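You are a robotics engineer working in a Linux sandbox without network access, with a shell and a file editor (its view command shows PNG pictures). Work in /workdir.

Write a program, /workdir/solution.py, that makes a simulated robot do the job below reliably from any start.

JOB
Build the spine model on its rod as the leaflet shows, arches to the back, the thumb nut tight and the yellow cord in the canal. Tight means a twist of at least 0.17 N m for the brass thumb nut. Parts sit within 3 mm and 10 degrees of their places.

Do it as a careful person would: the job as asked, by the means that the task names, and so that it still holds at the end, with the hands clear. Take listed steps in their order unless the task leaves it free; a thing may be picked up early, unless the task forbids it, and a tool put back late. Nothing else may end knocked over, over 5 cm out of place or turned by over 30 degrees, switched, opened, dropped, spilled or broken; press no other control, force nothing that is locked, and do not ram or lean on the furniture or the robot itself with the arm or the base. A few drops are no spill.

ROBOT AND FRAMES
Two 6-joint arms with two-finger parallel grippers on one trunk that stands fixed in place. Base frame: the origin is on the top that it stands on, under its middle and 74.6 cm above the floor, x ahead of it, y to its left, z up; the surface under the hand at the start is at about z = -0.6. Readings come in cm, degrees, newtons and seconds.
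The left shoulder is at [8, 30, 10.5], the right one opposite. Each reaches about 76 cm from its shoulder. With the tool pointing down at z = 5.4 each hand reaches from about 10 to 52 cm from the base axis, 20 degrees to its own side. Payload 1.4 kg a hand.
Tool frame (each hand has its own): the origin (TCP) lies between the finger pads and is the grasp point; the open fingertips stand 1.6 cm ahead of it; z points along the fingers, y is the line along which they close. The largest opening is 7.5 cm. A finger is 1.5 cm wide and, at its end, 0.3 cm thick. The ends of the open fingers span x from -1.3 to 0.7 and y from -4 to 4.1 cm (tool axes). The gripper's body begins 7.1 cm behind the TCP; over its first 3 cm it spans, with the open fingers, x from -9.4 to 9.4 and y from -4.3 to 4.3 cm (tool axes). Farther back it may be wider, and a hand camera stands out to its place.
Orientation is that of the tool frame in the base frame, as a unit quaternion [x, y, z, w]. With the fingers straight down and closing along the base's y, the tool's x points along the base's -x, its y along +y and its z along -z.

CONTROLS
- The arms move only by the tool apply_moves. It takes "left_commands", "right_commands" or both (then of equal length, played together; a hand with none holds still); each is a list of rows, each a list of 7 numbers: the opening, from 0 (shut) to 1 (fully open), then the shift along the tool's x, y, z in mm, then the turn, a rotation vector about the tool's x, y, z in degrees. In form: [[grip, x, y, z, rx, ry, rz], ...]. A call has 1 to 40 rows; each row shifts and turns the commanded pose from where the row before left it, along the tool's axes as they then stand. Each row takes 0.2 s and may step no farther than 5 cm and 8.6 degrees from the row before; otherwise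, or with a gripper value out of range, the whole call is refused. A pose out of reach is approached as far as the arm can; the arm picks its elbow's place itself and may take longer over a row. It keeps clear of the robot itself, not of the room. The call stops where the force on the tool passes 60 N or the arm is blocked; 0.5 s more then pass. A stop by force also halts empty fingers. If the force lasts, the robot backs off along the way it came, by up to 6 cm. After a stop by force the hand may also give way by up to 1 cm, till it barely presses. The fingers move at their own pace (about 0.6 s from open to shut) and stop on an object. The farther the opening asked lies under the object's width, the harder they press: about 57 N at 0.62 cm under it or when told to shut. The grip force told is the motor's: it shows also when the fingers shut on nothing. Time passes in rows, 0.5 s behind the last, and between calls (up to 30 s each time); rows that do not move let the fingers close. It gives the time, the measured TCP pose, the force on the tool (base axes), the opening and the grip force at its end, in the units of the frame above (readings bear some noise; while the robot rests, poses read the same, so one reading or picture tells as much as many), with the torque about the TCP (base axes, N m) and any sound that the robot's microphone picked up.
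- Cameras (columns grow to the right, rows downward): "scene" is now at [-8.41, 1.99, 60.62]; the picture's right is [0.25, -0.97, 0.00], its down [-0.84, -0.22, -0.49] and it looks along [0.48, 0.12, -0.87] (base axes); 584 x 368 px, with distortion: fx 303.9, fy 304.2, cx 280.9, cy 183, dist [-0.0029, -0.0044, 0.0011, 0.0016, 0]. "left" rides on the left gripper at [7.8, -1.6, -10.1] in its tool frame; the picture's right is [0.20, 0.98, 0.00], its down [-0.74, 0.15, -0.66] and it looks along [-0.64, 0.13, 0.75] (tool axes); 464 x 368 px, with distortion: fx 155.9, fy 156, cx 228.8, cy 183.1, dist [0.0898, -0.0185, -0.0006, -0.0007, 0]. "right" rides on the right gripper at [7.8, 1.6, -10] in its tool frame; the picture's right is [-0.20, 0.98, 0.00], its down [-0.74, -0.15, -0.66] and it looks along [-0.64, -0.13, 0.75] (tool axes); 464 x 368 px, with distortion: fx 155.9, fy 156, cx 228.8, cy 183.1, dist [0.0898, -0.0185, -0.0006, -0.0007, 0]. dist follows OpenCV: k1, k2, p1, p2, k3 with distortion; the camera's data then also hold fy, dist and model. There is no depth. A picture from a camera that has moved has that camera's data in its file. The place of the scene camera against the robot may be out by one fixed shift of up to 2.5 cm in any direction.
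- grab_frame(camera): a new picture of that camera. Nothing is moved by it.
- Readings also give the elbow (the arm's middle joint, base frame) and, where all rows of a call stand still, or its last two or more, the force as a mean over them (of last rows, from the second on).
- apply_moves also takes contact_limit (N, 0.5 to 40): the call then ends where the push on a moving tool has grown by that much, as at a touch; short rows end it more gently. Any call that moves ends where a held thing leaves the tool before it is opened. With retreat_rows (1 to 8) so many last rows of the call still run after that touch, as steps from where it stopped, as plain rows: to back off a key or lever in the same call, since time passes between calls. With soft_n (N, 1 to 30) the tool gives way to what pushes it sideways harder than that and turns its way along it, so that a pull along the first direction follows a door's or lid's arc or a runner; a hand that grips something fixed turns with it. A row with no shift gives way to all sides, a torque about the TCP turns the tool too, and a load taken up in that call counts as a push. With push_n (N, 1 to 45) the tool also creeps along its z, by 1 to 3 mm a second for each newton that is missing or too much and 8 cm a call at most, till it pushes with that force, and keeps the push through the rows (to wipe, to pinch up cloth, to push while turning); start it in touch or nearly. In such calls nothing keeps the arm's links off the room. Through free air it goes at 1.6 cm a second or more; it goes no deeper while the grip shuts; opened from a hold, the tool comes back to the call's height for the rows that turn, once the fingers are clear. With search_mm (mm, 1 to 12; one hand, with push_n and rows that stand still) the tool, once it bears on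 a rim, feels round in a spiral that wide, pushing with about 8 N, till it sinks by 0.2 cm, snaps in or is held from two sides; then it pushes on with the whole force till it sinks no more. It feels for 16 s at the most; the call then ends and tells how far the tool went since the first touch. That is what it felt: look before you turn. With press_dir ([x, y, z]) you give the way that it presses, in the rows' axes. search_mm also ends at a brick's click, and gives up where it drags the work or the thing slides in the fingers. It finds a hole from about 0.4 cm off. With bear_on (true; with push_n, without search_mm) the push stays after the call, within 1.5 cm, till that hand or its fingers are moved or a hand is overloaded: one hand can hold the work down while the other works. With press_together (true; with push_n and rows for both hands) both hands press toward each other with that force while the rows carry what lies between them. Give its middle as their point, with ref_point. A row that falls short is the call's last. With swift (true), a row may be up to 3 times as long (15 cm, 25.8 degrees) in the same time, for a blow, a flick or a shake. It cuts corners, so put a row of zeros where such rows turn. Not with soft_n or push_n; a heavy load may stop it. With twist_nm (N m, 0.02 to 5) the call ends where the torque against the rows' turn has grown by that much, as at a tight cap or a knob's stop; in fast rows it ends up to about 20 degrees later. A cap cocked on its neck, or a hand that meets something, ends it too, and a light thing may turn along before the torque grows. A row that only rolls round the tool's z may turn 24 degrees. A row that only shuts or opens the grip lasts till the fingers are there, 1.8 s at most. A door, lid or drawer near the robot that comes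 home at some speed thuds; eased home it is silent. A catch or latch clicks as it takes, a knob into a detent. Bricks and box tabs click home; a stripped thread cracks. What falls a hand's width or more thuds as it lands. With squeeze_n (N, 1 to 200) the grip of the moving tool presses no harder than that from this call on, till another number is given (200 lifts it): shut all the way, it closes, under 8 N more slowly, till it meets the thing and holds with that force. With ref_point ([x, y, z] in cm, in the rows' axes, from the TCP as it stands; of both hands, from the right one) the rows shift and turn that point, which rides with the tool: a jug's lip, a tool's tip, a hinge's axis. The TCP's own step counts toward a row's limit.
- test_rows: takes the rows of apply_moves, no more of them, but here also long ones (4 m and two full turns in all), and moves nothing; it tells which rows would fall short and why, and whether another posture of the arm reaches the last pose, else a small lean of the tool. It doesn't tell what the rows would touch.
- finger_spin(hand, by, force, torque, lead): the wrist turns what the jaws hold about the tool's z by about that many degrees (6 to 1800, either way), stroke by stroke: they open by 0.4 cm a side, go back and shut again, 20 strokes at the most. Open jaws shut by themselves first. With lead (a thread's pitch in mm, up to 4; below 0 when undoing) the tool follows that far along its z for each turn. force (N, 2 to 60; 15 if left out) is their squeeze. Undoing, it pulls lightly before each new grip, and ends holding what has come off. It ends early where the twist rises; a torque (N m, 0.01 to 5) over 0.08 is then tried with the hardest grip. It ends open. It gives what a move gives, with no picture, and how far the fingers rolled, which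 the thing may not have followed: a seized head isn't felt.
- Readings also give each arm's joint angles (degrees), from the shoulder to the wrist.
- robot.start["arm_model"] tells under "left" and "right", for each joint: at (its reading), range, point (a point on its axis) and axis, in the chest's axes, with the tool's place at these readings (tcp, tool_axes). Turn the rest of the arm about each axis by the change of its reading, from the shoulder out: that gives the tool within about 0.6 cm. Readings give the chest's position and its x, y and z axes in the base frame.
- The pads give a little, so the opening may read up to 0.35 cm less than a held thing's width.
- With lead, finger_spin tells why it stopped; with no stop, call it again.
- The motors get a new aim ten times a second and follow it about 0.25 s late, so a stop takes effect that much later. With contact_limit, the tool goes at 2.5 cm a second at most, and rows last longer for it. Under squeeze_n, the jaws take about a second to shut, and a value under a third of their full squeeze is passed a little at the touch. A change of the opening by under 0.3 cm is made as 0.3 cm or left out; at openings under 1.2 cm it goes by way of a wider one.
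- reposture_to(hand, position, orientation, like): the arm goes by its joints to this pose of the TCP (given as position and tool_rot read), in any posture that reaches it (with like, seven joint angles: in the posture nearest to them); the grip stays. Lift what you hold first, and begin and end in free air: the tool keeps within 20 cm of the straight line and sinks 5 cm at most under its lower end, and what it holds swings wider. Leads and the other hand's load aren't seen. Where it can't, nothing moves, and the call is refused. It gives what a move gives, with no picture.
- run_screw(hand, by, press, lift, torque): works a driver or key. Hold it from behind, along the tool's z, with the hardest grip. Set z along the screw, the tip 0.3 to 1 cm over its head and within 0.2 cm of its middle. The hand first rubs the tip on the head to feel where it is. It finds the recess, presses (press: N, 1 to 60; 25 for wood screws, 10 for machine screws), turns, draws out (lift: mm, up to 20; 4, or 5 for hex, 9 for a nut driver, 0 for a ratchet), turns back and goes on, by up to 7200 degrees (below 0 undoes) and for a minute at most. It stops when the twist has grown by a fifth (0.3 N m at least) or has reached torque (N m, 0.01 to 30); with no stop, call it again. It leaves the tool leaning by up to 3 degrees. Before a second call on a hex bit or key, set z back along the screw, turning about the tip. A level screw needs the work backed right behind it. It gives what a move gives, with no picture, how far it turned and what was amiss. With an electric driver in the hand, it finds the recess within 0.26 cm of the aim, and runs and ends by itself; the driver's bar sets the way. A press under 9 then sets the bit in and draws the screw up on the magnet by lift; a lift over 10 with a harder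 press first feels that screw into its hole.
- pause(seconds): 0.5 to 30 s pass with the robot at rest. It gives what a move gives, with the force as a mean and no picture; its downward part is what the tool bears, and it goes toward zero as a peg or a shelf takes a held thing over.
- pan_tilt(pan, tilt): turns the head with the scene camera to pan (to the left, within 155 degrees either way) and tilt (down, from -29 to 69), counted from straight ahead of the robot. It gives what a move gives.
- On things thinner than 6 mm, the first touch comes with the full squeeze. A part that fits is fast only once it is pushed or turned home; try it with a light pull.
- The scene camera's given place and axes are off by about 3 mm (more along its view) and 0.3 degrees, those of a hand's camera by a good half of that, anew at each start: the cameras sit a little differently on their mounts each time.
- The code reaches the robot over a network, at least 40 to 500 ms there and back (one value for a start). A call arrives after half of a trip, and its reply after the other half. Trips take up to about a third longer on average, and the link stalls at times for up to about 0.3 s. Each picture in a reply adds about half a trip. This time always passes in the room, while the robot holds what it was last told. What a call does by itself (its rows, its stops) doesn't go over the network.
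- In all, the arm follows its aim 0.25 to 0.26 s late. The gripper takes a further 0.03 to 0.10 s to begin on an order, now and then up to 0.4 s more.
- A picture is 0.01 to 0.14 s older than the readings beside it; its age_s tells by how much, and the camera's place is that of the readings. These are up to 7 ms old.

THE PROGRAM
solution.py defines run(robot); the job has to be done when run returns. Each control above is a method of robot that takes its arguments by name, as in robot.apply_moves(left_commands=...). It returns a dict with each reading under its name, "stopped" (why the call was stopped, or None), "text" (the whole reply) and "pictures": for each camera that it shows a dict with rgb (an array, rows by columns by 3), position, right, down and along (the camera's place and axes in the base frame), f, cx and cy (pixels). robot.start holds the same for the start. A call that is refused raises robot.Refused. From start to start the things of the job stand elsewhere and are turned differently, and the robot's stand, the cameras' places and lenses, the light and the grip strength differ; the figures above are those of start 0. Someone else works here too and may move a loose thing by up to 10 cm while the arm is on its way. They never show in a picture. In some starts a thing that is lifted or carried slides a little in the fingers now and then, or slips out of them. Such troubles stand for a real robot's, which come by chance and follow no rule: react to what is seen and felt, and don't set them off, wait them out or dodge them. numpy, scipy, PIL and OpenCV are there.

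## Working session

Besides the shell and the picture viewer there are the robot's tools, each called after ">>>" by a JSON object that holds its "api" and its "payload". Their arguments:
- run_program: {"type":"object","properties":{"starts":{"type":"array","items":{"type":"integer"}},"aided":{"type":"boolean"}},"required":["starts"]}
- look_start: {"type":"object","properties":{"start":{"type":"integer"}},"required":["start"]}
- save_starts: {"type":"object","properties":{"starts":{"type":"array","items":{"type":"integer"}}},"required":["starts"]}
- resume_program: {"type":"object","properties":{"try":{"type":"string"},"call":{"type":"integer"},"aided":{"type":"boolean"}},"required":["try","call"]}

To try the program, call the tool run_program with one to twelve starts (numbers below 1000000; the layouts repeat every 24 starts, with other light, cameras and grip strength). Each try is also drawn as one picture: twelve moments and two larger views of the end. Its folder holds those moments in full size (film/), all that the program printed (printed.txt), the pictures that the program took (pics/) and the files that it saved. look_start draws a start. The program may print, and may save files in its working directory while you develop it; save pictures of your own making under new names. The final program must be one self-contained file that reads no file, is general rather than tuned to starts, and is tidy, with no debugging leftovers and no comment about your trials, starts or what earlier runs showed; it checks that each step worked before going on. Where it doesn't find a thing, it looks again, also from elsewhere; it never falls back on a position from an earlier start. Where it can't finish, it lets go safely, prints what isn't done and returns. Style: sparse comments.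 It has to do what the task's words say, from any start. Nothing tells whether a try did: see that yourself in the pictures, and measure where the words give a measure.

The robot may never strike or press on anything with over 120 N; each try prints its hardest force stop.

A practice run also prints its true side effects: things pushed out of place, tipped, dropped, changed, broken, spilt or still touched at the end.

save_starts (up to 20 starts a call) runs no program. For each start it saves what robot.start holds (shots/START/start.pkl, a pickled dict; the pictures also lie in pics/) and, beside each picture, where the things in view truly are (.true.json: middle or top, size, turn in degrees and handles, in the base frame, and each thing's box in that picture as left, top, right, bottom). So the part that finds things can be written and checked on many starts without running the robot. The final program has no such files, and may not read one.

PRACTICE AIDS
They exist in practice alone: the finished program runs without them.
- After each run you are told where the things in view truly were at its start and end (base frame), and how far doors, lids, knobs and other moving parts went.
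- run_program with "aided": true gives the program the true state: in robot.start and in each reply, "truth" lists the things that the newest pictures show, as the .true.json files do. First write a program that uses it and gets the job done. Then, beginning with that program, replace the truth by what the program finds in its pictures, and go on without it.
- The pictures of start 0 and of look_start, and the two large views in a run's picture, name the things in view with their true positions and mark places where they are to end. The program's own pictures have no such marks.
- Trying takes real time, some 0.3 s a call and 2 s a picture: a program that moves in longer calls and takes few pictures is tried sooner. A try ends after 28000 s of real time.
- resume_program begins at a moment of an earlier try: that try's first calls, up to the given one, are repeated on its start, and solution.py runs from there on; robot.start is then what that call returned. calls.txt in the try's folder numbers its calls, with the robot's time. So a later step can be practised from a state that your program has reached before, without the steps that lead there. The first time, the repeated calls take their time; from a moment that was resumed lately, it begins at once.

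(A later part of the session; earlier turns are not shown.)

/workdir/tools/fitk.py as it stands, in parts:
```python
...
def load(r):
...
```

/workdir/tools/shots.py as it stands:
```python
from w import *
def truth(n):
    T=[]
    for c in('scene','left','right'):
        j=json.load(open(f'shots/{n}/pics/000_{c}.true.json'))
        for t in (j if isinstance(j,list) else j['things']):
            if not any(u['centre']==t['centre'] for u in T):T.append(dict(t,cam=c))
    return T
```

```bash
cd /workdir && cat src/g_world.py src/h_rig.py
```

```text
STOCK = {"stand": 1, "leaflet": 1, "holder": 1, "vertebra": 6, "nut": 1, "cord": 1, "disc": 6, "collar": 1}
FIXTURES, SMALL = ("stand", "leaflet", "holder"), ("nut", "cord", "disc", "collar")
TABLE_SIZE = np.array([80, 120])
SURE = 0.7


def table_pose(views):
    """The middle and the yaw of the rectangle along whose edges the top's green falls off most."""
    centre, half, falls, fits = vec(35, 0, 0), 120, 0, []
    for view in views:
        image, valid, _ = overhead(view, open_pixels(view, []), centre, half, 1.0)
        slopes = np.clip(np.gradient(np.log(image + 10) @ [-0.6, 1, -0.4]), -0.06, 0.06) * cv2.erode(valid, None)
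        falls = falls - np.gradient(slopes[0], axis=0) - np.gradient(slopes[1], axis=1)
    for yaw in range(-45, 45):
        inside = cv2.blur(ndimage.rotate(cv2.GaussianBlur(falls, (0, 0), 2), yaw, reshape=False, order=1), (TABLE_SIZE + 1).tolist())
        fits.append((inside.max(), yaw, np.unravel_index(inside.argmax(), inside.shape)))
    _, yaw, (y, x) = max(fits)
    return centre + turn(2, yaw) @ vec(x - half, y - half, 0), yaw


def shows(view, mask, thing):
    eye = view.p - thing.p
    if unit(eye)[2] < 0.45 or norm(eye) / view.matrix[0, 0] > 0.3 + 0.01 * thing.shape.radius:
        return False
    pixels = view.project(thing.placed(thing.shape.points))[None].astype(np.float32)
    return cv2.remap(mask, pixels, None, cv2.INTER_NEAREST).mean() > (0.7 if thing.kind in FIXTURES else 0.92)


def hue(colour):
    return bearing(colour @ np.array([[1, 0], [-0.5, 0.866], [-0.5, -0.866]]))


class World:
    """What is known to lie on the table."""

    def __init__(self, views):
        self.middle, self.yaw = table_pose(views)
        self.things, self.refuted, self.knocks = [], [], []

    def all(self, kind):
        return [t for t in self.things if kind in (t.kind, family(t.kind))]

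    def parts(self):
        return [t for t in self.things if t.kind not in FIXTURES and t.p[2] < SACRUM_TOP / 2]

    def missing(self):
        return [kind for kind, count in STOCK.items() if len(self.all(kind)) < count]

    def lacking(self):
        return [kind for kind in self.missing() if kind not in FIXTURES]

    def inset(self, points):
        """How far inside the table's edge the points lie."""
        return (TABLE_SIZE / 2 - abs((points - self.middle) @ turn(2, self.yaw))[..., :2]).min(-1)

    def blocks(self, *skip):
        return [b for t in self.things if t not in skip for b in t.blocks()]

    def obstacles(self, *skip):
        left = heading(self.yaw + 90)
        furniture = [block(self.middle + side * left, top, self.yaw, (99, 50)) for side, top in ((-112, 99), (120, 15))]
        return self.blocks(*skip) + furniture + self.knocks

    def mask(self, view, *skip):
        key = np.array(self.blocks(*skip)).tobytes()
        if key not in view.masks:
            view.masks = dict(list(view.masks.items())[-2:])
            view.masks[key] = open_pixels(view, [t for t in self.things if t not in skip])
        return view.masks[key]

    def mask_for(self, view, thing):
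        """Where nothing can hide the thing; of the parts, only the cord can lie on a disc."""
        if thing.kind in FIXTURES:
            return self.mask(view, *[t for t in self.things if t.p[2] < SACRUM_TOP])
        return self.mask(view, *[t for t in self.parts() if (t.kind, thing.kind) != ("cord", "disc")])

    def seeds(self, view, mask, kind):
        """The places on the table that stand out most in the thing's own colour."""
        shape, cell = SHAPES[kind], 0.5
        image, valid, points = overhead(view, mask, self.middle + shape.height * UP, 150, cell)
        rays = view.p - points
        valid = (valid > 0) & (self.inset(points) > 1) & (unit(rays)[..., 2] > 0.35) & (norm(rays) < 0.45 * view.matrix[0, 0])
        if not valid.any():
            return []
        table = np.median(image[valid], 0)
        image[~valid] = table
        ground = table if kind in FIXTURES else cv2.medianBlur(image.astype(np.uint8), 31)
        likeness = ((image - ground) @ OPPONENT) @ unit((shape.colours[TOP] - shape.colours[TABLE]) @ OPPONENT)
        likeness = cv2.GaussianBlur(likeness, (0, 0), min(0.25 * shape.width, 4) / cell + 0.5) * valid
        peaks = (likeness == ndimage.maximum_filter(likeness, int(shape.radius / cell) + 5)) & (likeness > 4)
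        return points[peaks][np.argsort(-likeness[peaks])[:4 if kind in FIXTURES else 2 * STOCK[kind] + 6]] * [1, 1, 0]

    def candidates(self, view, kind):
        mask = self.mask(view, *self.things if kind == "leaflet" else ())
        radius = {"stand": 8, "leaflet": 20, "cord": 4}.get(kind, 0.6 * SHAPES[kind].width)
        for p in self.seeds(view, self.mask(view), kind):
            thing = locate(view, mask, Thing(kind, p, self.yaw), radius, 32 if kind in ("stand", "leaflet") else 180)
            if kind == "leaflet":
                thing = locate(view, mask, thing, 12, 16)  # its outline changes with the place it is seen at
            if thing.score > 0.45:
                thing = identify(view, mask, thing, 3) if kind == "vertebra" else thing
                thing.score -= max(0.55 - unit(view.p - thing.p)[2], 0)
                yield thing

    def taken(self, found, *skip):
        """Whether another thing of its family is known to lie there."""
        return any(norm(t.p - found.p) < 2.6 for t in self.all(family(found.kind)) if t not in skip)

    def seek(self, views, kind, least):
        found = [list(self.candidates(view, kind)) for view in views]

        def backing(thing):
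            return sum(sorted(max([t.score for t in seen if norm(t.p - thing.p) < 3], default=0) for seen in found)[-3:])

        for thing in sorted(itertools.chain(*found), key=lambda t: -t.score - 0.2 * backing(t)):
            doubt = 0.1 * sum(family(t.kind) == kind and norm(t.p - thing.p) < 4 for t in self.refuted)
            blocks = self.blocks(*[t for t in self.things if {t.kind, kind} == {"cord", "disc"}])
            apart = block_distance(thing.p, blocks + views[0].robot[0]) > (3 if kind in FIXTURES else -0.4)
            if kind == "leaflet":
                apart = apart and all(block_distance(t.p, thing.blocks()) > 6 for t in self.all("stand"))
            if kind in self.missing() and thing.score > least + doubt and apart and not self.taken(thing):
                good, shown = self.sightings(views, thing, 2)
                if len(good) >= 0.4 * shown or kind in FIXTURES:
                    self.things.append(thing)

    def search(self, views, least=0.62):
        """Look for the missing things in these pictures, the large ones and the sure fits first."""
        for kind in self.missing():
            self.seek(views, kind, SURE if kind in SMALL else least)
        for kind in self.missing():
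            if kind in SMALL and least < SURE:
                self.seek(views, kind, least)
        self.name_vertebrae()

    def sightings(self, views, thing, radius):
        """The good fits of a thing in the pictures that should show it, and the number of these pictures."""
        masks = [self.mask_for(view, thing) for view in views]
        fits = [(v, locate(v, mask, thing, radius, 16)) for v, mask in zip(views, masks) if shows(v, mask, thing)]
        return [(view, fit) for view, fit in fits if fit.score > 0.55], len(fits)

    def review(self, views, radius):
        """Place each thing by all the pictures that should show it; drop a part where most of them don't."""
        sightings = []
        for thing in list(self.things):
            good, shown = self.sightings(views, thing, radius)
            if len(good) <= 0.39 * shown and thing.kind not in FIXTURES:
                self.things.remove(thing)
            elif good:
                weights = [(t.score - 0.5) * (v.matrix[0, 0] * v.p[2] / norm(v.p - t.p) ** 2) ** 2 for v, t in good]
                for name in ("p", "yaw", "score", "colours"):
                    setattr(thing, name, np.average([getattr(t, name) for _, t in good], 0, weights))
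                sightings.append(good)
                if self.taken(thing, thing):
                    self.things.remove(thing)
        self.name_vertebrae()
        return sightings

    def revise(self, views):
        """Forget the doubtful parts and look for them anew."""
        self.review(views, 1.0)
        self.things = [t for t in self.things if t.kind in FIXTURES or t.score > SURE]
        self.search(views)

    def track(self, view):
        """Follow the parts that this picture shows to have been moved."""
        for thing in self.parts():
            mask = self.mask_for(view, thing)
            if shows(view, mask, thing) and locate(view, mask, thing, 1.5, 16).score < 0.5:
                found = locate(view, self.mask(view, thing), thing, 11)
                if found.score > SURE and not self.taken(found, thing):
                    thing.p, thing.yaw = found.p, found.yaw

    def drop(self, thing):
        self.things.remove(thing)
        self.refuted.append(thing)

    def name_vertebrae(self):
        bones = [t for t in self.parts() if family(t.kind) == "vertebra"]
        names = [name for name in TIPS if all(t in bones for t in self.all(name))]
        misfit = np.zeros((len(bones), len(names)))
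        for row, bone in zip(misfit, bones):
            tip = bone.colours[TIP] * BONE / np.maximum(bone.colours[EXTRA] + bone.colours[TOP], 20)
            trust = min(np.ptp(tip) / 25, 1) * np.clip(4 * bone.score - 2, 0.2, 1)
            row += [trust * np.log1p((wrap(hue(tip) - hue(TIPS[name])) / 10) ** 2) for name in names]
            if bone.gauged:
                row += [2 * min(((bone.gauged - VERTEBRAE[name][0]) / 0.13) ** 2, 2) for name in names]
        for i, k in zip(*linear_sum_assignment(misfit)):
            bones[i].kind = names[k]


PARK = np.array([0.0, -35, 90, 20, 90, 0])


class Rig:
    """Both arms and the cameras: moves through free air and keeps the world up to date."""

    def __init__(self, robot):
        self.robot, self.head = robot, Head()
        self.arms = [Arm(robot, side) for side in ("left", "right")]
        self.calibration = Calibration([arm.chain for arm in self.arms] + [self.head])
        self.world = self.held = None
        self.failed = []
        self.rng = np.random.default_rng(1)

    def balls(self, arm, q):
        body = Body(arm.chain, Arm.SPAN)
        return np.c_[body.centres(q), body.radii]

    def other(self, arm):
        return self.arms[arm is self.arms[0]]

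    def gaps(self, arm, q, blocks, opening=Arm.SPAN):
        """Clearance at each posture, with the other arm parked."""
        gaps, possible = np.full(q.shape[:-1], -9.0), arm.chain.room(q) > 2
        if possible.any():
            gaps[possible] = Body(arm.chain, opening).clearance(q[possible], blocks, self.balls(self.other(arm), PARK))
        return gaps

    def mistrust(self, arm, q):
        return sum(8.0 * (abs(q - bad).max(-1) < 14) for owner, bad in self.failed if owner is arm)

    def travel(self, arm, goal, alone=True):
        other = self.other(arm)
        if alone:
            self.park(other)
        load = self.held.balls() if self.held and self.held.grip.arm is arm else None
        body, others = Body(arm.chain, max(arm.opening, arm.grip * Arm.SPAN), load), self.balls(other, other.q)
        blocks = [b for b in self.world.obstacles() if b[-1] > 2.7]
        ends = np.array([arm.goal, goal])

        def gap(q):
            return np.minimum(body.clearance(q, blocks, others), body.height(q) - 2.0)

        def free(q):
            return gap(q) > np.minimum(margin, (at_ends + margin / 30 * abs(q[:, None] - ends).max(-1)).min(-1))

        at_ends = gap(ends) - 0.3
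        for margin in (2.5, 1.0):
            corners = route(arm.chain, *ends, free)
            if corners:
                return arm.swing(corners, self.world.knocks)
        raise Trouble("no free way for the arm")

    def park(self, arm):
        if abs(arm.q - PARK).max() > 3:
            self.travel(arm, PARK, alone=False)

    def rest(self):
        for arm in self.arms:
            self.park(arm)

    def fold(self, arm):
        """Draw the hand in over its own base and raise it, before anything is known of the table."""
        arm.sync()
        yaw = bearing(arm.pose()[0] - arm.chain.base)
        near = arm.chain.base * [1, 1, 0] + 20 * heading(yaw)
        arm.swing([arm.chain.joints(near + z * UP, attitude(yaw, tilt)) for z, tilt in ((16, 0), (32, 55))] + [PARK], [])

    def masked(self, view, arms):
        balls = np.vstack([self.balls(arm, arm.q) for arm in arms])
        view.robot = frame_blocks(arms[0].chain, 12.0), balls * [1, 1, 1, 1.25]
        return view

    def scene(self, pan=None, tilt=58):
        if pan is not None:
            self.robot.pan_tilt(pan=pan, tilt=tilt)
        return self.masked(View(self.robot.grab_frame(camera="scene")["pictures"]["scene"], self.head), self.arms)

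    def shot(self, arm, q):
        if not self.held:
            arm.grip = 1.0
        self.travel(arm, q)
        return self.masked(arm.view(), [self.other(arm)])

    def tour(self, arm, postures):
        views, left = [], list(postures)
        while left:
            try:
                views.append(self.shot(arm, left.pop(int(abs(left - arm.q).max(1).argmin()))))
            except Trouble as trouble:
                print(f"A view is left out: {trouble}")
        return views

    def lookouts(self, arm, count, low, high):
        """Random free postures: bearing toward the other arm, reach, height, turn, tilt and lean."""
        way, reach, z, yaw, tilt, lean = self.rng.uniform(low, high, (count, 6)).T
        way = -arm.chain.mirror * way
        p = arm.chain.base * [1, 1, 0] + heading(way) * reach[:, None] + np.outer(z, UP)
        q = arm.chain.joints(p, attitude(way + yaw, tilt) @ turn(0, lean))
        return q[(self.gaps(arm, q, self.world.obstacles()) > 5) & (Body(arm.chain, Arm.SPAN).height(q) > 9)]

    def survey(self):
        for arm in self.arms:
            self.fold(arm)
        views = [self.scene(pan) for pan in (40, -40, 0)]
        self.world = World(views)
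        self.world.search(views)
        if set(FIXTURES) & set(self.world.missing()):
            views += [self.scene(*way) for way in ((20, 45), (-20, 66), (5, 58))]
            self.world.search(views, 0.55)
        if not self.world.all("stand"):
            raise Trouble("the stand is not in sight")
        return views

    def dance(self, arm, count):
        """Pictures from postures that differ as much as they can."""
        q = self.lookouts(arm, 500, (-20, 20, 11, -75, -10, -20), (65, 45, 26, 75, 50, 20))
        chosen = list(q[:1])
        while len(chosen) < min(count, len(q)):
            chosen.append(q[norm((q[:, None] - chosen) * [1, 1, 1, 1, 1, 0.5]).min(1).argmax()])
        return self.tour(arm, chosen)

    def calibrate(self, views, radii):
        for view in views:
            self.calibration.add(view)
        error = self.calibration.solve()
        for radius in radii:
            self.calibration.mark(self.world.review(self.calibration.views, radius))
            error = self.calibration.solve()
        for arm in self.arms:
            own = [v for v in self.calibration.views if v.owner is arm.chain and v.opening > Arm.SPAN - 0.2]
            arm.middle[1] = finger_middle(own) if own else 0
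        return error

    def hidden(self, eyes, points):
        """Whether something tall stands between the eyes and the points."""
        blocks = [b for b in self.world.blocks() + frame_blocks(self.arms[0].chain) if b[-1] > 2.7]
        return np.min([block_distance(points + t * (eyes - points), blocks) for t in np.linspace(0, 1, 12)], 0) < 1

    def eye(self, arm):
        return np.array([7.8, -1.6 * arm.chain.mirror, -10.05])

    def look(self, arm, thing, near, earlier):
        """A close, steep picture of the thing from a posture like near, along another line than the earlier ones."""
        sights = unit(np.array([(-0.25, 0, 1), (-0.53, 0, 1), (-0.25, 0.55, 1), (-0.25, -0.55, 1)]))
        grid = np.meshgrid(np.arange(0, 360, 15), (-15, 0, 15, 30, 45, 60), range(len(sights)), (17, 20, 25, 32))
        yaw, tilt, sight, distance = (a.ravel() for a in grid)
        rot = attitude(yaw, tilt)
        rays = apply(rot, sights[sight])
        eyes = thing.p + UP - rays * distance[:, None]
        q = arm.chain.joints(eyes - rot @ self.eye(arm), rot)
        good = ((self.gaps(arm, q, self.world.obstacles()) > 1.8) & (Body(arm.chain, Arm.SPAN).height(q) > 3.6)
                & (rays[:, 2] < -0.4))
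        cost = (distance / rays[:, 2] ** 2 + 0.2 * abs(q - near).max(1) + 40 * self.hidden(eyes, thing.p + UP)
                + 10 * abs(sights[sight, 1]) + 3 * self.mistrust(arm, q)
                + sum(60 * (rays @ unit(thing.p - v.p) > 0.88) for v in earlier))
        if not good.any():
            raise Trouble(f"no view of the {thing.kind}")
        arm.sync()
        return self.shot(arm, q[good][cost[good].argmin()])

    def outlooks(self, arm, cells):
        """Many free postures, each with how well it would show each of the cells."""
        q = self.lookouts(arm, 5000, (-115, 15, 12, -110, -30, -30), (115, 60, 34, 110, 45, 30))[:900]
        p, rot = arm.chain.pose(q)
        eyes = p + rot @ self.eye(arm)
        rays = cells - eyes[:, None]
        seen = (apply(unit(rays), rot @ [-0.42, 0, 0.91]) > 0.87) * (unit(rays)[..., 2] < -0.55) * np.minimum(32 / norm(rays), 1) ** 2
        i, k = seen.nonzero()
        seen[i, k] *= ~self.hidden(eyes[i], cells[k])
        return list(zip(seen, itertools.repeat(arm), q))

    def explore(self):
        """Look with the hands at the least seen places on the table till all parts are found."""
        cells = vec(np.arange(-36, 37, 3), np.arange(-57, 58, 3)[:, None], 0.5).reshape(-1, 3)
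        cells = cells @ turn(2, self.world.yaw).T + self.world.middle
        self.rest()
        views, unseen, options = [self.scene()], np.ones(len(cells)), []
        for _ in range(16):
            view = views[-1]
            self.world.search([view], SURE)
            if not self.world.lacking():
                return
            mask = cv2.erode(self.world.mask(view, *self.world.parts()), np.ones((13, 13)), borderValue=0)
            shown = cv2.remap(mask, view.project(cells)[None].astype(np.float32), None, cv2.INTER_NEAREST)[0]
            unseen *= 1 - 0.9 * shown * (unit(view.p - cells)[:, 2] > 0.45)
            options = options or [option for arm in self.arms for option in self.outlooks(arm, cells)]
            seen, arm, q = max(options, key=lambda option: option[0] @ unseen)
            unseen *= 1 - 0.5 * seen
            views += self.tour(arm, [q])
        self.world.search(views, 0.56)
```

```bash
cd /workdir && cat src/j_job.py
```

```text
ORDER = [kind for colour in TIPS for kind in ("disc", colour)] + ["collar", "nut"]
THREAD_TOP, NUT_TOP, FLANGE_SEAT = 26.3, 27.05, 24.45
# how far behind the rod the cord belongs, and where its flange just clears the nut
CORD_PLACE, FLANGE_CLEAR = 2.8, 2.38
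# twists as felt through the joints: surely tight enough, and at the nut's firm stop
TIGHT, SNUG = 0.26, 0.38


class Builder(Handler):
    """Builds the spine."""

    top, troubled = SACRUM_TOP, False

    def prepare(self):
        views = self.survey()
        self.builder = min(self.arms, key=lambda arm: norm(arm.chain.base - self.stand.p + 12 * heading(self.stand.yaw)))
        views += self.dance(self.other(self.builder), 7) + self.dance(self.builder, 8)
        self.calibrate(views, (4.5, 3))
        self.find_rod(calibrate=True)

    def find_rod(self, calibrate=False, noise=0.0):
        arm, stand = self.builder, self.stand
        side = bearing(stand.p - arm.chain.base) - 35 * arm.chain.mirror
        yaw, tilt, back, z = np.array([(stand.yaw, 25, 10, 15), (stand.yaw, 52, 7, 19), (stand.yaw, 52, 7, 29),
                                       (side, 45, 8, 28), (side, 30, 10, 17)]).T
        q = arm.chain.joints(stand.p - heading(yaw) * back[:, None] + np.outer(z, UP), attitude(yaw, tilt))
        views = self.tour(arm, q[self.gaps(arm, q, self.world.obstacles()) > 1.5])
        if calibrate:
            self.calibrate(views, (1.5,))
            self.world.revise(self.calibration.views)
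        elif self.stand_moved:
            fits = [fit for _, fit in self.world.sightings(views, stand, 3)[0]] or [stand]
            self.shift_stack(np.median([t.p for t in fits], 0), np.median([t.yaw for t in fits]))
        if self.top < 20:
            piece = max(self.top + 1, 14), BAR_TOP - 0.8
        elif self.top < THREAD_TOP:
            piece = max(self.top, BAR_TOP) + 0.2, ROD_TOP - 0.2, 0.25
        else:
            piece = *self.world.all("collar")[0].p[2] + np.array([0.15, 0.8]), SHAPES["collar"].radius
        if len(views) > 1:
            place = rod_place(views, stand.p, stand.yaw, *piece)
            self.shift_stack(place - np.clip(place - stand.p, -noise, noise), stand.yaw)
        self.rod_known, self.stand_moved = True, False

    def upright(self, z):
        """The tool's axes with the held part at height z; low down, the gripper leans clear of the rod."""
        return attitude(self.stand.yaw, np.interp(z, (15, 21), (55, self.held.grip.tilt)))

    def probe(self, point, rot, offset, tolerance, depth):
        """Let a point of the tool down onto this place; give how far it sinks in."""
        arm = self.builder
        arm.hover(point + 0.4 * UP, rot, offset, tolerance)
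        arm.shift((point[2] - depth - arm.carried(offset)[2]) * UP, step=0.3)
        return point[2] - arm.carried(offset)[2]

    def thread(self):
        """Feel for the pin with the held part's hole, always at the likeliest place that is left."""
        arm, held = self.builder, self.held
        catch, count = (0.1, 26) if held.thing.kind in ("collar", "nut") else (0.2, 12)
        rot = self.upright(ROD_TOP)
        self.travel(arm, arm.chain.joints(self.stand.p + (ROD_TOP + 2.5) * UP - rot @ held.offset, rot))
        self.rod_known = False
        self.refresh()
        steps = np.arange(-48, 49) * catch / 6
        spots = vec(steps, steps[:, None], 0)
        chance = (1 + (steps[:, None] / (0.2 + catch)) ** 2) ** -3 / (1 + (steps / (0.1 + catch)) ** 2)
        spots = spots @ turn(2, -self.stand.yaw) + self.stand.p - 0.05 * heading(bearing(self.stand.p - arm.chain.base))
        for _ in range(count):
            spot = spots.reshape(-1, 3)[ndimage.gaussian_filter(chance, 3).argmax()]
            depth = self.probe(spot + ROD_TOP * UP, rot, held.offset, 0.06 + catch / 4, 0.9)
            if depth < -0.5 or not self.holding():
                raise Trouble(f"the {held.thing.kind} has slid in the fingers")
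            if 0.3 < depth < 0.7:
                arm.shift(-0.6 * UP, step=0.3)
            if arm.carried(held.offset)[2] < ROD_TOP - 0.7:
                self.rod_known = True
                return
            felt = np.linspace(spot, arm.carried(held.offset), 4)[:, None, None]
            chance *= 1 - 0.92 * np.exp(-(norm((spots - felt)[..., :2]).min(0) / catch) ** 4)
            arm.shift(1.5 * UP)
        raise Trouble(f"the {held.thing.kind} does not find the rod")

    def slide(self, seat):
        """Guide the held part down the rod in stages; give the height at which it came to rest."""
        arm, offset = self.builder, self.held.offset
        p, rot = arm.target()
        point = p + rot @ offset
        z = arm.carried(offset)[2]
        lag = point[2] - z
        while z > seat:
            z = max(seat, z - (3 if z > BAR_TOP else 6))
            rot = self.upright(z)
            arm.line(vec(*point[:2], z + lag) - rot @ offset, rot, step=0.9)
            if arm.carried(offset)[2] > z + 0.9:
                raise Trouble(f"the {self.held.thing.kind} sticks on the rod")
        return arm.carried(offset)[2]

    def mount(self, kind):
        if not self.rod_known:
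            self.find_rod()
        self.fetch(kind)
        self.thread()
        try:
            self.slide(THREAD_TOP - 0.3 if kind == "nut" else self.top - 0.15)
        except Trouble:
            if self.holding():
                raise
            print(f"The {kind} slipped down the rod by itself.")
        self.release(self.stand.p + self.top * UP, self.stand.yaw)
        self.top += SHAPES[kind].height
        self.builder.shift(UP - 5 * heading(self.stand.yaw))

    def wind(self, grip, yaw, **options):
        """Turn the hand about the rod to this heading."""
        now = bearing(self.builder.target()[1][:, 2])
        yaws = np.linspace(now, yaw, int(abs(now - yaw) / 7.7) + 2)[1:]
        self.builder.follow(grip.joints(self.world.all("nut")[0].p, yaws), **options)

    def grasp_nut(self, grip):
        self.builder.jaws(0, squeeze_n=200)
        if abs(self.builder.opening - grip.width) > 0.6:
            raise Trouble("the fingers missed the nut")

    def twist(self):
        """The torque about the rod that the hand bears at rest."""
        arm = self.builder
        arm.read(self.robot.pause(seconds=0.5))
        lever = (arm.pose()[0] - self.stand.p) / 100
        return (arm.reply[arm.side + "_wrist_torque"] + np.cross(lever, arm.reply[arm.side + "_ft_force"]))[2]

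    def stroke(self, grip, first, last, limit):
        """Spin the nut on through one long stroke; tell whether it resisted."""
        arm, resisted = self.builder, False
        self.wind(grip, first)
        self.grasp_nut(grip)
        try:
            self.wind(grip, last, twist_nm=limit)
        except Trouble as trouble:
            resisted = "torque" in str(trouble)
            if not resisted:
                raise
        arm.jaws(grip.opening)
        arm.sync()
        return resisted

    def snug(self, grip, yaw):
        """Turn the nut in small steps, pressing the stand down by it; give the twists beyond the joints' friction."""
        arm, nut = self.builder, self.world.all("nut")[0]
        self.wind(grip, yaw + 31)
        self.wind(grip, yaw + 24)
        friction, felt = self.twist(), [0]
        self.grasp_nut(grip)
        for step in range(24, -28, -3):
            arm.bear(grip.joints(nut.p, yaw + step), nut.p, -10 * UP, -np.clip(felt[-1], 0, TIGHT) * UP)
            felt.append(self.twist() - friction)
            if felt[-1] > SNUG or sum(np.greater(felt, TIGHT)) > 7:
                break
        arm.send([arm.q])
        arm.jaws(grip.opening)
        arm.sync()
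        return felt

    def tighten(self):
        """Spin the nut down clockwise until it resists, then draw it tight."""
        arm, nut = self.builder, self.world.all("nut")[0]
        grip = Grip(arm, "nut", 0, 55, floor=0.15)
        grip.place[0] += 0.4  # the pads cover the whole of two flats
        yaw = bearing(nut.p - arm.chain.base)
        yaws = yaw + 7.6 * np.arange(7, -8, -1)
        path = grip.joints(nut.p, yaws)
        yaws = yaws[(arm.chain.room(path) > 4) & (self.gaps(arm, path, self.world.obstacles(*self.stack())) > 0.3)]
        arm.grip = grip.opening / Arm.SPAN
        self.travel(arm, grip.joints(nut.p + UP - 4 * heading(yaw), yaw))
        arm.line(*grip.pose(nut.p, yaw))
        twists = [0]
        for _ in range(45):
            if self.stroke(grip, yaws[0], yaws[-1], min(0.2 + 0.0015 * len(twists), 0.35)):
                twists += self.snug(grip, yaw)
            if twists[-1] > SNUG or sum(np.greater(twists, TIGHT)) > 7:
                break
        else:
            raise Trouble("the nut does not get tight")
        arm.line(*grip.pose(nut.p + UP - 4 * heading(yaw), yaw))

    def gauge(self, rot, flange):
        """Feel how far behind the rod the cord's flange slips past the nut."""
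        arm, back = self.builder, heading(self.stand.yaw)
        near, far, aim = 1.0, 4.2, FLANGE_CLEAR + 0.1
        for _ in range(8):
            passed = self.probe(self.stand.p + aim * back + (NUT_TOP + 0.15) * UP, rot, flange, 0.1, 0.6) > 0.35
            at = (arm.carried(flange) - self.stand.p) @ back
            near, far = (near, min(far, at)) if passed else (max(near, at), far)
            arm.shift(1.3 * UP)
            if far - near < 0.2:
                return (near + far) / 2
            aim += np.clip((near + far) / 2 - at, -0.25, 0.25)
        raise Trouble("the cord's flange does not find the nut's edge")

    def lay_cord(self):
        self.refresh()
        self.find_rod(noise=0.1)
        self.fetch("cord")
        arm, held, stand, back = self.builder, self.held, self.stand, heading(self.stand.yaw)
        seat = stand.p + CORD_PLACE * back + FLANGE_SEAT * UP
        flange, along = held.offset + held.axes @ (1.2 * UP), held.axes @ turn(1, CORD_SLOPE)[:, 0]
        rot = attitude(stand.yaw, np.degrees(np.arctan2(along[0], along[2])))

        def check(height):
            if arm.carried(flange)[2] > seat[2] + height + 0.6:
                raise Trouble("the cord sticks in the canal")

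        self.travel(arm, arm.chain.joints(seat + 10 * UP - rot @ flange, rot))
        arm.hover(seat + 8 * UP - 0.2 * back, rot, flange, 0.12)
        for height in (5.5, 3.8):
            arm.shift((seat[2] + height - arm.carried(flange)[2]) * UP, step=0.6)
            check(height)
        flange = flange + (FLANGE_CLEAR - self.gauge(rot, flange)) * back @ rot
        arm.hover(seat + 1.7 * UP, rot, flange, 0.07)
        check(1.7)
        self.release(seat, stand.yaw, 0.9)
        arm.shift(3 * UP, step=0.8)
        self.rest()
        view = self.scene()
        knob = cv2.getRectSubPix(view.rgb, (7, 3), view.project(seat + 1.8 * UP).tolist()) + 1.0
        if np.percentile(knob[..., 2] / knob[..., 1], 25) > 0.86:
            self.world.things.remove(held.thing)
            raise Trouble("the cord's yellow knob does not show above the canal")

    def withdraw(self, arm):
        """Move a hand clear of the rod and the table."""
        arm.sync()
        p, rot = arm.pose()
        at_rod = norm((p - self.stand.p)[:2]) < 4.5 and p[2] > SACRUM_TOP
        if at_rod and (self.held or self.top > THREAD_TOP):
            lowest = (self.held.balls()[:, :3] @ rot[2]).min() if self.held else -1.7
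            arm.shift(max(ROD_TOP + 1.5 - lowest - p[2], 0) * UP, step=0.9)
        elif at_rod:
            arm.shift(UP - 5 * unit(rot[:, 2] * [1, 1, 0]))
        elif p[2] < 6:
            arm.rise(7 - p[2])

    def recover(self):
        """Get the hands clear after a step went wrong, and set down what they still hold."""
        if self.held and not self.holding():
            self.held = None
        for arm in self.arms:
            arm.bias = np.zeros(3)
            if self.builder and abs(arm.q - PARK).max() > 3:
                self.failed.append((arm, arm.q))
                if not self.held:
                    arm.jaws(arm.opening + 1.2)
                self.withdraw(arm)
        if self.held:
            self.put_aside()

    def attempt(self, step, *arguments):
        for _ in range(6):
            try:
                if self.troubled:
                    self.recover()
                self.troubled = False
                step(*arguments)
                return True
            except Exception as trouble:
                self.troubled = True
                print(f"Trouble: {trouble}")
        return False


def run(robot):
    job = Builder(robot)
    steps = [("finding the parts", job.prepare), *[(f"mounting the {kind}", job.mount, kind) for kind in ORDER],
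             ("tightening the nut", job.tighten), ("laying the cord", job.lay_cord)]
    while steps and job.attempt(*steps[0][1:]):
        del steps[0]
    undone = [step[0] for step in steps] + ([] if job.attempt(job.rest) else ["parking the hands"])
    print(f"Not done: {', '.join(undone)}." if undone else "The model is built.")
```

```bash
cd /workdir && cat src/i_plan.py
```

```text
RISE = 4.5
KNOB = (-1.55, 0, 1.4)
YAWS = np.arange(0.0, 360, 15)


class Grip:
    """A way to hold a kind of part: across its body, or by a thin handle at a point of its own frame."""

    def __init__(self, arm, kind, twist, tilt, lean=0, handle=None, floor=0.0):
        self.arm, self.kind, self.twist, self.tilt = arm, kind, twist, tilt
        self.rot = attitude(twist, tilt) @ turn(0, lean)
        self.cost = abs(tilt) / 40 + abs(lean) / 10 + abs(wrap(twist, 90)) / 15 + 2 * bool(handle)
        if kind == "cord" and abs(twist) < 90:
            self.cost += max(20 - tilt, 0) / 3  # the fingers' broad side would meet the flange
        self.square = twist % 180 == 0 and not lean and not handle
        forward = np.clip(tilt / 45, -1, 1)
        if handle or kind == "cord":
            self.least = self.width = 1.15 if kind == "cord" else 0.85
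            self.place, lift = (handle or KNOB) - self.rot @ vec(0.3 * max(forward, 0), 0, 0.8), 0.25
        else:
            body = SHAPES[kind].solids[0][0]
            self.least, self.width = np.ptp(body[:, 0]), np.ptp(body @ heading(twist + 90))
            self.place = -self.rot @ vec(0.7 * forward, 0, 1.5)
            lift = np.interp(tilt, (30, 55), (0.6, 1.25)) if kind in TIPS and not lean else 0.3 if kind == "nut" else 0.17
        self.opening = self.width + 1.3
        tips = self.place[2] + 1.6 * self.rot[2, 2] - abs(self.rot[2]) @ [0.7, self.opening / 2 + 0.3, 0]
        self.place += max(floor + lift - tips, 0) * UP - self.rot @ arm.middle

    def pose(self, p, yaw):
        return p + turn(2, yaw) @ self.place, turn(2, yaw) @ self.rot

    def joints(self, p, yaw):
        return self.arm.chain.joints(*self.pose(p, yaw))


def plain_ways(kind):
    twists = {360: (0, 180), 180: (0, 90), 0: (0,)}[SHAPES[kind].period]
    return list(itertools.product(twists, (-20, 0, 25, 50)))


def odd_ways(kind):
    tilts = (-35, -20, 0, 12, 25, 36, 44, 51)
    if kind == "cord":
        return list(itertools.product((-25, 0, 25, 155, 180, 205), tilts, (-45, -30, -15, 0, 15, 30, 45)))
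    if kind not in TIPS:
        return list(itertools.product(range(0, SHAPES[kind].period or 1, 15), tilts, [0] if kind == "disc" else (-10, 0, 10)))
    twists, span = (-25, 0, 25, 155, 180, 205), VERTEBRAE[kind][3]
    ways = [*itertools.product(twists, tilts, (-14, 0, 14)), *itertools.product(twists, tilts, (-25, 0, 25), [(5.9, 0, 1.1)])]
    for side in (-1, 1):
        process = (2.9, side * max(span / 2 - 0.5, 2.9), 1.4)
        ways += itertools.product(side * np.array([-60, -80, -100, -120]), tilts[2:], (-25, 0, 25), [process])
    return ways


class Held:
    """A part in the fingers, with its origin and its axes in the tool frame."""

    def __init__(self, thing, grip):
        p, rot = grip.arm.pose()
        self.thing, self.grip = thing, grip
        self.offset = rot.T @ (thing.p - p) * [1, 0, 1] + grip.arm.middle
        self.axes = rot.T @ turn(2, thing.yaw)

    def balls(self):
        points = self.thing.shape.points
        rim = points[np.unique((points @ blob(1, 0).T).argmax(0))]
        return np.c_[rim @ self.axes.T + self.offset, np.full(len(rim), 0.3)]

    def firm(self):
        return 0.85 * self.grip.least - 0.4 < self.grip.arm.opening < self.grip.width + 0.7


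class Handler(Rig):
    """Picks parts up and passes them over the table until the building arm can take them the right way."""

    builder = unfound = handled = None
    rod_known = stand_moved = False

    @property
    def stand(self):
        return self.world.all("stand")[0]

    def stack(self):
        return [self.stand] + [t for t in self.world.things if t.p[2] >= SACRUM_TOP]

    def shift_stack(self, p, yaw):
        for thing in self.stack():
            thing.p[:2], thing.yaw = p[:2], yaw

    def refresh(self):
        """Check in a picture of the scene whether a part or the stand has been moved."""
        view = self.scene()
        self.world.track(view)
        found = locate(view, self.world.mask(view, self.stand), self.stand, 11, 32)
        if found.score > 0.74 and (norm(found.p - self.stand.p) > 1.2 or abs(found.yaw - self.stand.yaw) > 5):
            self.shift_stack(found.p, found.yaw)
            self.rod_known, self.stand_moved = False, True
            raise Trouble("the stand has moved")

    def effort(self, thing, grip, p, yaw):
        """How awkward the grip is on the thing if it lies at p, turned by yaw; infinite where it won't do."""
        arm = grip.arm
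        q = grip.joints(p, yaw)
        room = arm.chain.room(q)
        gaps = self.gaps(arm, q, self.world.obstacles(thing, *self.beneath(thing)), grip.opening)
        effort = (np.interp(gaps, (0.1, 0.3, 1.2), (8, 3.6, 0)) + 0.3 * np.maximum(10 - room, 0) + ((q[..., 4] - 90) / 40) ** 2
                  + (q[..., 5] / 90) ** 2 + (q[..., 0] / 95) ** 8 + (norm(p - arm.chain.base) / 51) ** 8 + self.mistrust(arm, q))
        return np.where((gaps > 0.05) & (room > 2.5), effort, np.inf)

    def beneath(self, thing):
        """The parts that the cord rests on or against."""
        if thing.kind != "cord" or thing not in self.world.things:
            return []
        line = thing.p + np.outer(np.arange(-2, 7, 0.5), heading(thing.yaw))
        return [t for t in self.world.parts() if t is not thing and block_distance(line, t.blocks()).min() < 0.5]

    def final_grips(self, kind):
        ways = {"vertebra": [(0, 55)], "cord": [(180, -20), (180, -8)]}.get(family(kind), [(0, 50)])
        return [Grip(self.builder, kind, *way) for way in ways]

    def free_spots(self, thing):
        """Places on the table, and for each of YAWS how crowded the thing would lie there."""
        blocks = self.world.blocks(thing) + frame_blocks(self.builder.chain)
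        spots = vec(np.arange(10, 60, 3.5), np.arange(-49, 50, 3.5)[:, None], 0).reshape(-1, 3)
        spots = spots[(self.world.inset(spots) > 10) & (block_distance(spots, blocks) > 3.5)][:, None]
        points = thing.shape.points
        outline = points[(points @ heading(YAWS[::2]).T).argmax(0)] * [1, 1, 0]
        gaps = block_distance(spots[:, None] + outline @ turn(2, -YAWS), blocks).min(-1)
        return spots, np.where(gaps > 1.5, np.maximum(4.5 - gaps, 0) + norm(spots - thing.p) / 40, np.inf)

    def plan(self, thing, direct=True):
        """The next grip on the thing, the turn of it that looks alike, and where to set it down if it must be."""
        copies = 360 // (thing.shape.period or 15)
        alike = np.arange(copies) * 360 / copies
        finals = self.final_grips(thing.kind)
        efforts = np.array([self.effort(thing, grip, thing.p, thing.yaw + alike) for grip in finals])
        if direct and efforts.min() < 7 and not self.beneath(thing):
            k, i = np.unravel_index(efforts.argmin(), efforts.shape)
            return finals[k], alike[i], None
        spots, crowding = self.free_spots(thing)
        rest = np.min([self.effort(thing, grip, spots, YAWS) for grip in finals], 0)
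        rest = np.where(rest < 6, 2 * rest, np.inf)
        keep = np.union1d(np.r_[(rest + crowding).argmin(0), (rest + crowding).min(1).argsort()[:36:3]],
                          np.arange(0, len(spots), len(spots) // 12 + 1))
        spots, crowding, rest = spots[keep], crowding[keep], rest[keep]
        plain = [Grip(arm, thing.kind, *way) for arm in self.arms for way in plain_ways(thing.kind)]
        reach = np.array([self.effort(thing, grip, spots, YAWS) + grip.cost for grip in plain])
        for _ in range(2):
            rest = np.minimum(rest, 14 + (reach + (reach + crowding + rest).min((1, 2), keepdims=True)).min(0))
            rest = np.tile(rest.reshape(len(spots), copies, -1).min(1), copies)
        best, floor = (np.inf, None), 0.55 * bool(self.beneath(thing))
        for ways in (plain_ways, odd_ways):
            grips = [Grip(arm, thing.kind, *way, floor=floor) for arm in self.arms for way in ways(thing.kind)]
            efforts = np.array([2 * self.effort(thing, grip, thing.p, thing.yaw + alike) + grip.cost for grip in grips])
            for k in efforts.min(1).argsort()[:12]:
                total = efforts[k].min() + self.effort(thing, grips[k], spots, YAWS) + crowding + rest
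                if total.min() < best[0]:
                    spot, yaw = np.unravel_index(total.argmin(), total.shape)
                    best = total.min(), (grips[k], alike[efforts[k].argmin()], (spots[spot, 0], YAWS[yaw]))
            if best[1] and efforts.min() < 11:
                break
        return best[1]

    def inspect(self, thing, grip, alike):
        """Take a close look at a part, and another if it is unclear; tell whether the grip still suits it."""
        views, found, q = [], Thing(thing.kind, thing.p), grip.joints(thing.p, thing.yaw + alike)
        while len(views) < 2 and found.score < 0.6:
            views.append(self.look(grip.arm, thing, q, views))
            mask = self.world.mask_for(views[-1], thing)
            fits = locate(views[-1], mask, thing, 2.5, 25), identify(views[-1], mask, thing, 4)
            found = strongest([found, *(fit for fit in fits if not self.world.taken(fit, thing))])
        mistaken = found.kind == "disc" and identify(views[-1], mask, Thing("vertebra", found.p), 1.5).score > max(found.score - 0.1, 0.62)
        if mistaken or found.score < (0.45 if thing.score > SURE and norm(found.p - thing.p) < 0.8 else 0.56):
            self.failed.append((grip.arm, q))
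            self.world.drop(thing)
            self.world.search(views, SURE)
            return False
        same = norm(found.p - thing.p) < 2.5 and abs(found.yaw - thing.yaw) < 20
        thing.p, thing.yaw, thing.score = found.p, found.yaw, max(found.score, thing.score * same)
        thing.colours = (thing.colours + found.colours) / 2 if same else found.colours
        self.world.name_vertebrae()
        return same and thing.kind == grip.kind and np.isfinite(self.effort(thing, grip, thing.p, np.array([thing.yaw + alike]))[0])

    def descend(self, arm, q):
        self.travel(arm, arm.chain.raised(q, [RISE])[0])
        arm.lower(q)

    def pick(self, thing, grip):
        arm = grip.arm
        arm.grip = min(grip.opening / Arm.SPAN, 1)
        self.descend(arm, grip.joints(thing.p, thing.yaw))
        arm.jaws(0, squeeze_n=25 if thing.kind == "cord" else 45)
        held = Held(thing, grip)
        if not held.firm():
            raise Trouble(f"the fingers missed the {thing.kind}")
        if grip.square:
            thing.gauged = arm.opening
            self.world.name_vertebrae()
        if thing.kind != grip.kind:
            raise Trouble(f"by its width this is not the {grip.kind} one")
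        self.held, self.handled = held, thing
        self.world.things.remove(thing)
        arm.rise(RISE + 0.3)

    def holding(self):
        arm = self.held.grip.arm
        return arm.opening > self.held.grip.least / 2 and not arm.lost

    def put(self, p, yaw):
        held, arm = self.held, self.held.grip.arm
        rot = held.grip.pose(p, yaw)[1]
        self.descend(arm, arm.chain.joints(p - rot @ held.offset + 0.05 * UP, rot))
        if not self.holding():
            raise Trouble(f"the {held.thing.kind} slipped out")
        self.release(arm.carried(held.offset) * [1, 1, 0], yaw)
        arm.rise(RISE)

    def release(self, p, yaw, play=1.3):
        held, arm = self.held, self.held.grip.arm
        held.thing.p, held.thing.yaw = p, yaw
        self.world.things.append(held.thing)
        self.held = None
        arm.jaws(arm.opening + play)

    def put_aside(self):
        thing, grip = self.held.thing, self.held.grip
        spots, crowding = self.free_spots(thing)
        efforts = self.effort(thing, grip, spots, YAWS) + crowding
        spot, yaw = np.unravel_index(efforts.argmin(), efforts.shape)
        self.put(*((spots[spot, 0], YAWS[yaw]) if np.isfinite(efforts.min()) else (thing.p, thing.yaw)))

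    def next_move(self, kind):
        """The part to handle next on the way to holding one of this kind, and the plan for it."""
        parts, stand = self.world.parts(), self.stand
        wanted = sorted((t for t in parts if t.kind == kind),
                        key=lambda t: (t is not self.handled, norm(t.p - stand.p - 10 * heading(stand.yaw))))
        choices = [(t, False) for t in parts if self.beneath(t)] + [(t, True) for t in wanted]
        for thing in wanted:
            choices += [(t, False) for t in sorted(parts, key=lambda t: norm(t.p - thing.p))[1:] if norm(t.p - thing.p) < 16]
        for thing, direct in choices:
            plan = self.plan(thing, direct)
            if plan:
                return thing, *plan
        self.failed.clear()
        self.world.things = [t for t in self.world.things if t not in wanted]
        raise Trouble(f"no way to take the {kind}" if wanted else f"the {kind} is not in sight")

    def fetch(self, kind):
        for _ in range(12):
            self.refresh()
            at_hand = any(t.kind == kind for t in self.world.parts())
            if self.world.lacking() and (self.world.lacking() != self.unfound or not at_hand):
                self.explore()
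            self.unfound = self.world.lacking()
            thing, grip, alike, spot = self.next_move(kind)
            if self.inspect(thing, grip, alike):
                thing.yaw += alike
                self.pick(thing, grip)
                if spot is None:
                    return
                self.put(*spot)
        raise Trouble(f"the {kind} does not come to hand")
```

```bash
cd /workdir && cat tools/w.py tools/layouts.py; python3 - <<'E'
import pickle
L=pickle.load(open('v/layouts.pkl','rb'))
print(type(L),len(L))
for n in range(24):
    m,y,T=L[n]
    s=[t for t in T if t[0]=='stand'][0]
    print(n,m.round(1),round(y,1),s[1].round(1),round(s[2],1))
S=pickle.load(open('v/surveys.pkl','rb'));print(type(S),list(S)[:40] if isinstance(S,dict) else S[:3])
E
```

```text
import sys,pickle,json,glob,os,time
for _f in sorted(glob.glob('/workdir/src/[a-w]_*.py')):exec(compile(open(_f).read(),_f,'exec'))
np.set_printoptions(suppress=True,precision=2,linewidth=170)
def mont(ims,cols,out='v/a.png'):
    H=max(i.shape[0] for i in ims);W=max(i.shape[1] for i in ims)
    M=np.zeros(((len(ims)+cols-1)//cols*H,cols*W,3),np.uint8)
    for k,i in enumerate(ims):
        if i.ndim==2:i=np.dstack([i]*3)
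        M[k//cols*H:k//cols*H+i.shape[0],k%cols*W:k%cols*W+i.shape[1]]=i
    cv2.imwrite(out,M[:,:,::-1])
def warp(cam,P,img=None):
    uv=cam.project(P).astype(np.float32);return cv2.remap(cam.rgb if img is None else img,uv[...,0],uv[...,1],cv2.INTER_CUBIC)
def ld(f):return pickle.load(open(f,'rb'))
def thing(t):
    n=t['name'];k=next((k for k in ('holder','stand','leaflet','disc','collar','nut','cord',*TIPS) if k in n.split()),None);c=vec(*t['centre'][:2],0);y=t['yaw']+90
    if k is None or k=='stand' and 'spine' not in n:return None
    if k in TIPS:c=c-heading(y)*(t['size'][1]-VERTEBRAE[k][1])/2
    if k=='stand':c=c-heading(y)*1.25
    if k=='cord':c=c-heading(y)*2.4
    return Thing(k,c,y)
def draw(v,things,s=2,col=(255,0,255),im=None):
    im=cv2.resize(v.rgb,None,fx=s,fy=s,interpolation=cv2.INTER_CUBIC) if im is None else im
    for t in things:
        for pts,l in t.shape.solids:
            uv=(v.project(pts@turn(2,t.yaw).T+t.p)+.5)*s-.5;cv2.polylines(im,[cv2.convexHull((uv*16).astype(np.int32))],True,col,1,cv2.LINE_AA,4)
    return im
def crop(v,t,size=300,others=()):
    uv=v.project(t.shape.points@turn(2,t.yaw).T+t.p);c=(uv.min(0)+uv.max(0))/2;s=min(size/(np.ptp(uv,axis=0).max()*1.15+6),8)
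    im=cv2.getRectSubPix(draw(v,[t,*others],s),(size,size),tuple(map(float,(c+.5)*s)));cv2.putText(im,'%s %.2f'%(t.kind,t.score),(2,12),0,.45,(255,255,0));return im
def load_run(name,call=None):
    d=sorted(glob.glob(f'/workdir/runs/*{name}'))[-1];D=ld(d+'/D.pkl')
    ch={s:Chain(D['start'],s) for s in('left','right')};ch['scene']=Head()
    Ss=sorted(glob.glob(d+'/S*.pkl'),key=lambda f:int(os.path.basename(f)[1:-4]));S=ld(d+f'/S{call}.pkl' if call else Ss[0]) if Ss else None
    if S:
        for k,c in zip(('left','right','scene'),S['cals']):ch[k].cal=c
    V=[]
    for p in D['pics']:
        v=View(dict(p['pic'],rgb=cv2.imdecode(p['pic']['rgb'],1)),ch[p['side']],p['q'],p['play'],p['opening']);v.t=p['t'];v.side=p['side']
        balls=np.vstack([np.c_[Body(ch[s],7.5).centres(q),Body(ch[s],7.5).radii] for s,q in zip(('left','right'),p['qs']) if s!=p['side']])
        v.robot=frame_blocks(ch['left'],12.0),balls*[1,1,1,1.25];V.append(v)
    W=World.__new__(World);W.knocks=[]
    if S:
        W.middle,W.yaw,W.refuted,W.things=S['middle'],S['yaw'],[],[]
        for t in S['things']:x=Thing.__new__(Thing);x.__dict__.update(t);W.things.append(x)
    return D,V,W,ch
def job(name,call=None):
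    D,V,W,ch=load_run(name,call)
    class R:start=D['start'];Refused=Exception
    j=Builder(R);j.calibration.adopt(np.concatenate([ch[k].cal for k in('left','right','scene')]));j.world=W;j.builder=j.arms[0];j.D,j.V=D,V
    for v in V:v.owner=dict(zip(('left','right','scene'),j.calibration.owners))[v.side]
    for a in j.arms:a.q=a.aim=a.goal=PARK
    return j
def scatter(P,title,w=380,h=280):
    im=np.full((h,w,3),255,np.uint8);xy=np.array([p[:2] for p in P],float);lo,hi=xy.min(0),xy.max(0)
    f=lambda x,y:(int(35+(x-lo[0])/(hi[0]-lo[0])*(w-45)),int(h-20-(y-lo[1])/(hi[1]-lo[1])*(h-40)))
    for a in(0,1):
        st=10**np.floor(np.log10((hi[a]-lo[a])/1.6))
        for t in np.arange(np.ceil(lo[a]/st),hi[a]/st)*st:
            p,q=(f(t,lo[1]),f(t,hi[1])) if a==0 else (f(lo[0],t),f(hi[0],t));cv2.line(im,p,q,(225,225,225));cv2.putText(im,f'{t:.2g}',(p[0]-10,h-5) if a==0 else (0,p[1]+4),0,.35,(0,0,0))
    for p in P:cv2.circle(im,f(*p[:2]),2 if len(p)<4 or p[3] else 3,p[2],-1 if len(p)<4 or p[3] else 1)
    cv2.putText(im,title,(40,12),0,.45,(0,0,0));return im
def pic(f):
    d=json.load(open(f[:-4]+'.json'));d['rgb']=cv2.imread(f)[:,:,::-1].copy();return d
_ST=None
def survey_views(d):
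    global _ST
    _ST=_ST or ld('/workdir/shots/0/start.pkl')
    ch=[Chain(_ST,s) for s in('left','right')];balls=np.vstack([np.c_[Body(c,7.5).centres(PARK),Body(c,7.5).radii] for c in ch]);h=Head();V=[]
    for f in sorted(glob.glob(d+'/pics/*_scene.png'))[1:4]:
        v=View(pic(f),h);v.robot=frame_blocks(ch[0],12.0),balls*[1,1,1,1.25];V.append(v)
    return V
import sys;sys.path.insert(0,'tools')
from shots import *
L={};H=Head();H.cal[5]=.6
for n in range(24):
    st=ld(f'shots/{n}/start.pkl');v=View(st['pictures']['scene'],H);C={s:Chain(st,s) for s in('left','right')}
    v.robot=frame_blocks(C['left'],12),np.vstack([np.c_[Body(C[s],7.5).centres(np.array(st[s+'_joint angles'])[JOINTS]),Body(C[s],7.5).radii] for s in C])
    W=World(v);W.search([v]);T=[t for t in map(thing,truth(n)) if t and W.inset(t.p)>-3]
    sh=np.median([min((u.p-t.p for u in W.all('disc')),key=norm) for t in T if t.kind=='disc'],0)
    if norm(sh)>3.5:sh=vec(1.3,0,0)
    for k in ('stand','holder'):
        if not any(t.kind==k for t in T) and W.all(k):u=W.all(k)[0];T.append(Thing(k,u.p-sh,u.yaw))
    if not any(t.kind=='stand' for t in T):T.append(Thing('stand',W.middle-sh+1.25*heading(W.yaw),W.yaw))
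    if not any(t.kind=='leaflet' for t in T):S=[t for t in T if t.kind=='stand'][0];T.append(Thing('leaflet',S.p+turn(2,S.yaw)@[25.5,26,0],S.yaw))
    L[n]=(W.middle-sh,W.yaw,[(t.kind,t.p,wrap(t.yaw)) for t in T]);k=[family(t.kind) for t in T];print(n,{a:b-k.count(a) for a,b in STOCK.items() if k.count(a)!=b} or '',end='; ')
pickle.dump(L,open('v/layouts.pkl','wb'))
<class 'dict'> 24
0 [36.3 11.5  0. ] -10.5 [37.7 11.1  0. ] -12.0
1 [36.3 -5.4  0. ] 12.0 [38.  -6.9  0. ] 8.0
2 [27.8 -9.8  0. ] 6.0 [31.  -9.9  0. ] 3.0
3 [30.8 20.1  0. ] 4.5 [33.4 18.6  0. ] 2.0
4 [32.9 22.5  0. ] 4.5 [34.4 20.8  0. ] 0.0
5 [32. 18.  0.] -3.0 [34.3 14.1  0. ] -7.0
6 [34.3 18.6  0. ] -4.5 [36.6 17.6  0. ] -7.0
7 [ 34.4 -18.8   0. ] 9.0 [ 37.4 -18.6   0. ] 6.0
8 [33.4 12.3  0. ] -10.5 [35.3 11.   0. ] -13.0
9 [33.8 11.2  0. ] -10.5 [35.5 10.4  0. ] -12.0
10 [31.4 16.9  0. ] -6.0 [33.4 15.   0. ] -9.0
11 [31.4 -6.   0. ] 4.5 [35.1 -8.7  0. ] 2.0
12 [31.2 21.5  0. ] 7.5 [32.7 21.5  0. ] 4.0
13 [32.4 17.5  0. ] -6.0 [34.2 15.2  0. ] -9.0
14 [ 33.8 -17.5   0. ] 9.0 [ 37.2 -18.    0. ] 8.0
15 [ 33.3 -12.1   0. ] 10.5 [ 36.1 -12.    0. ] 8.9
16 [30.8 17.7  0. ] 0.0 [32.3 15.9  0. ] -4.0
17 [33.7 16.9  0. ] -4.5 [36.3 15.9  0. ] -6.2
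18 [ 31.8 -18.8   0. ] -3.0 [ 35.2 -18.6   0. ] -4.0
19 [33.  16.4  0. ] -4.5 [35.2 15.   0. ] -5.9
20 [ 31.8 -12.9   0. ] 12.0 [ 34.4 -12.2   0. ] 10.0
21 [31.2 20.9  0. ] 1.5 [34.2 20.1  0. ] 0.0
22 [34.5 12.4  0. ] -12.0 [36.3  9.8  0. ] -15.0
23 [31.9 16.7  0. ] -4.5 [33.9 14.9  0. ] -7.5
<class 'dict'> [27, 35, 49, 55, 52, 53, 54, 58, 64, 66, 68, 70, 76, 82, 103, 104, 112, 114, 96, 98, 105, 108, 109, 110, 127, 138, 111, 113, 115, 117, 119, 200, 201, 202, 203, 204, 205]
```

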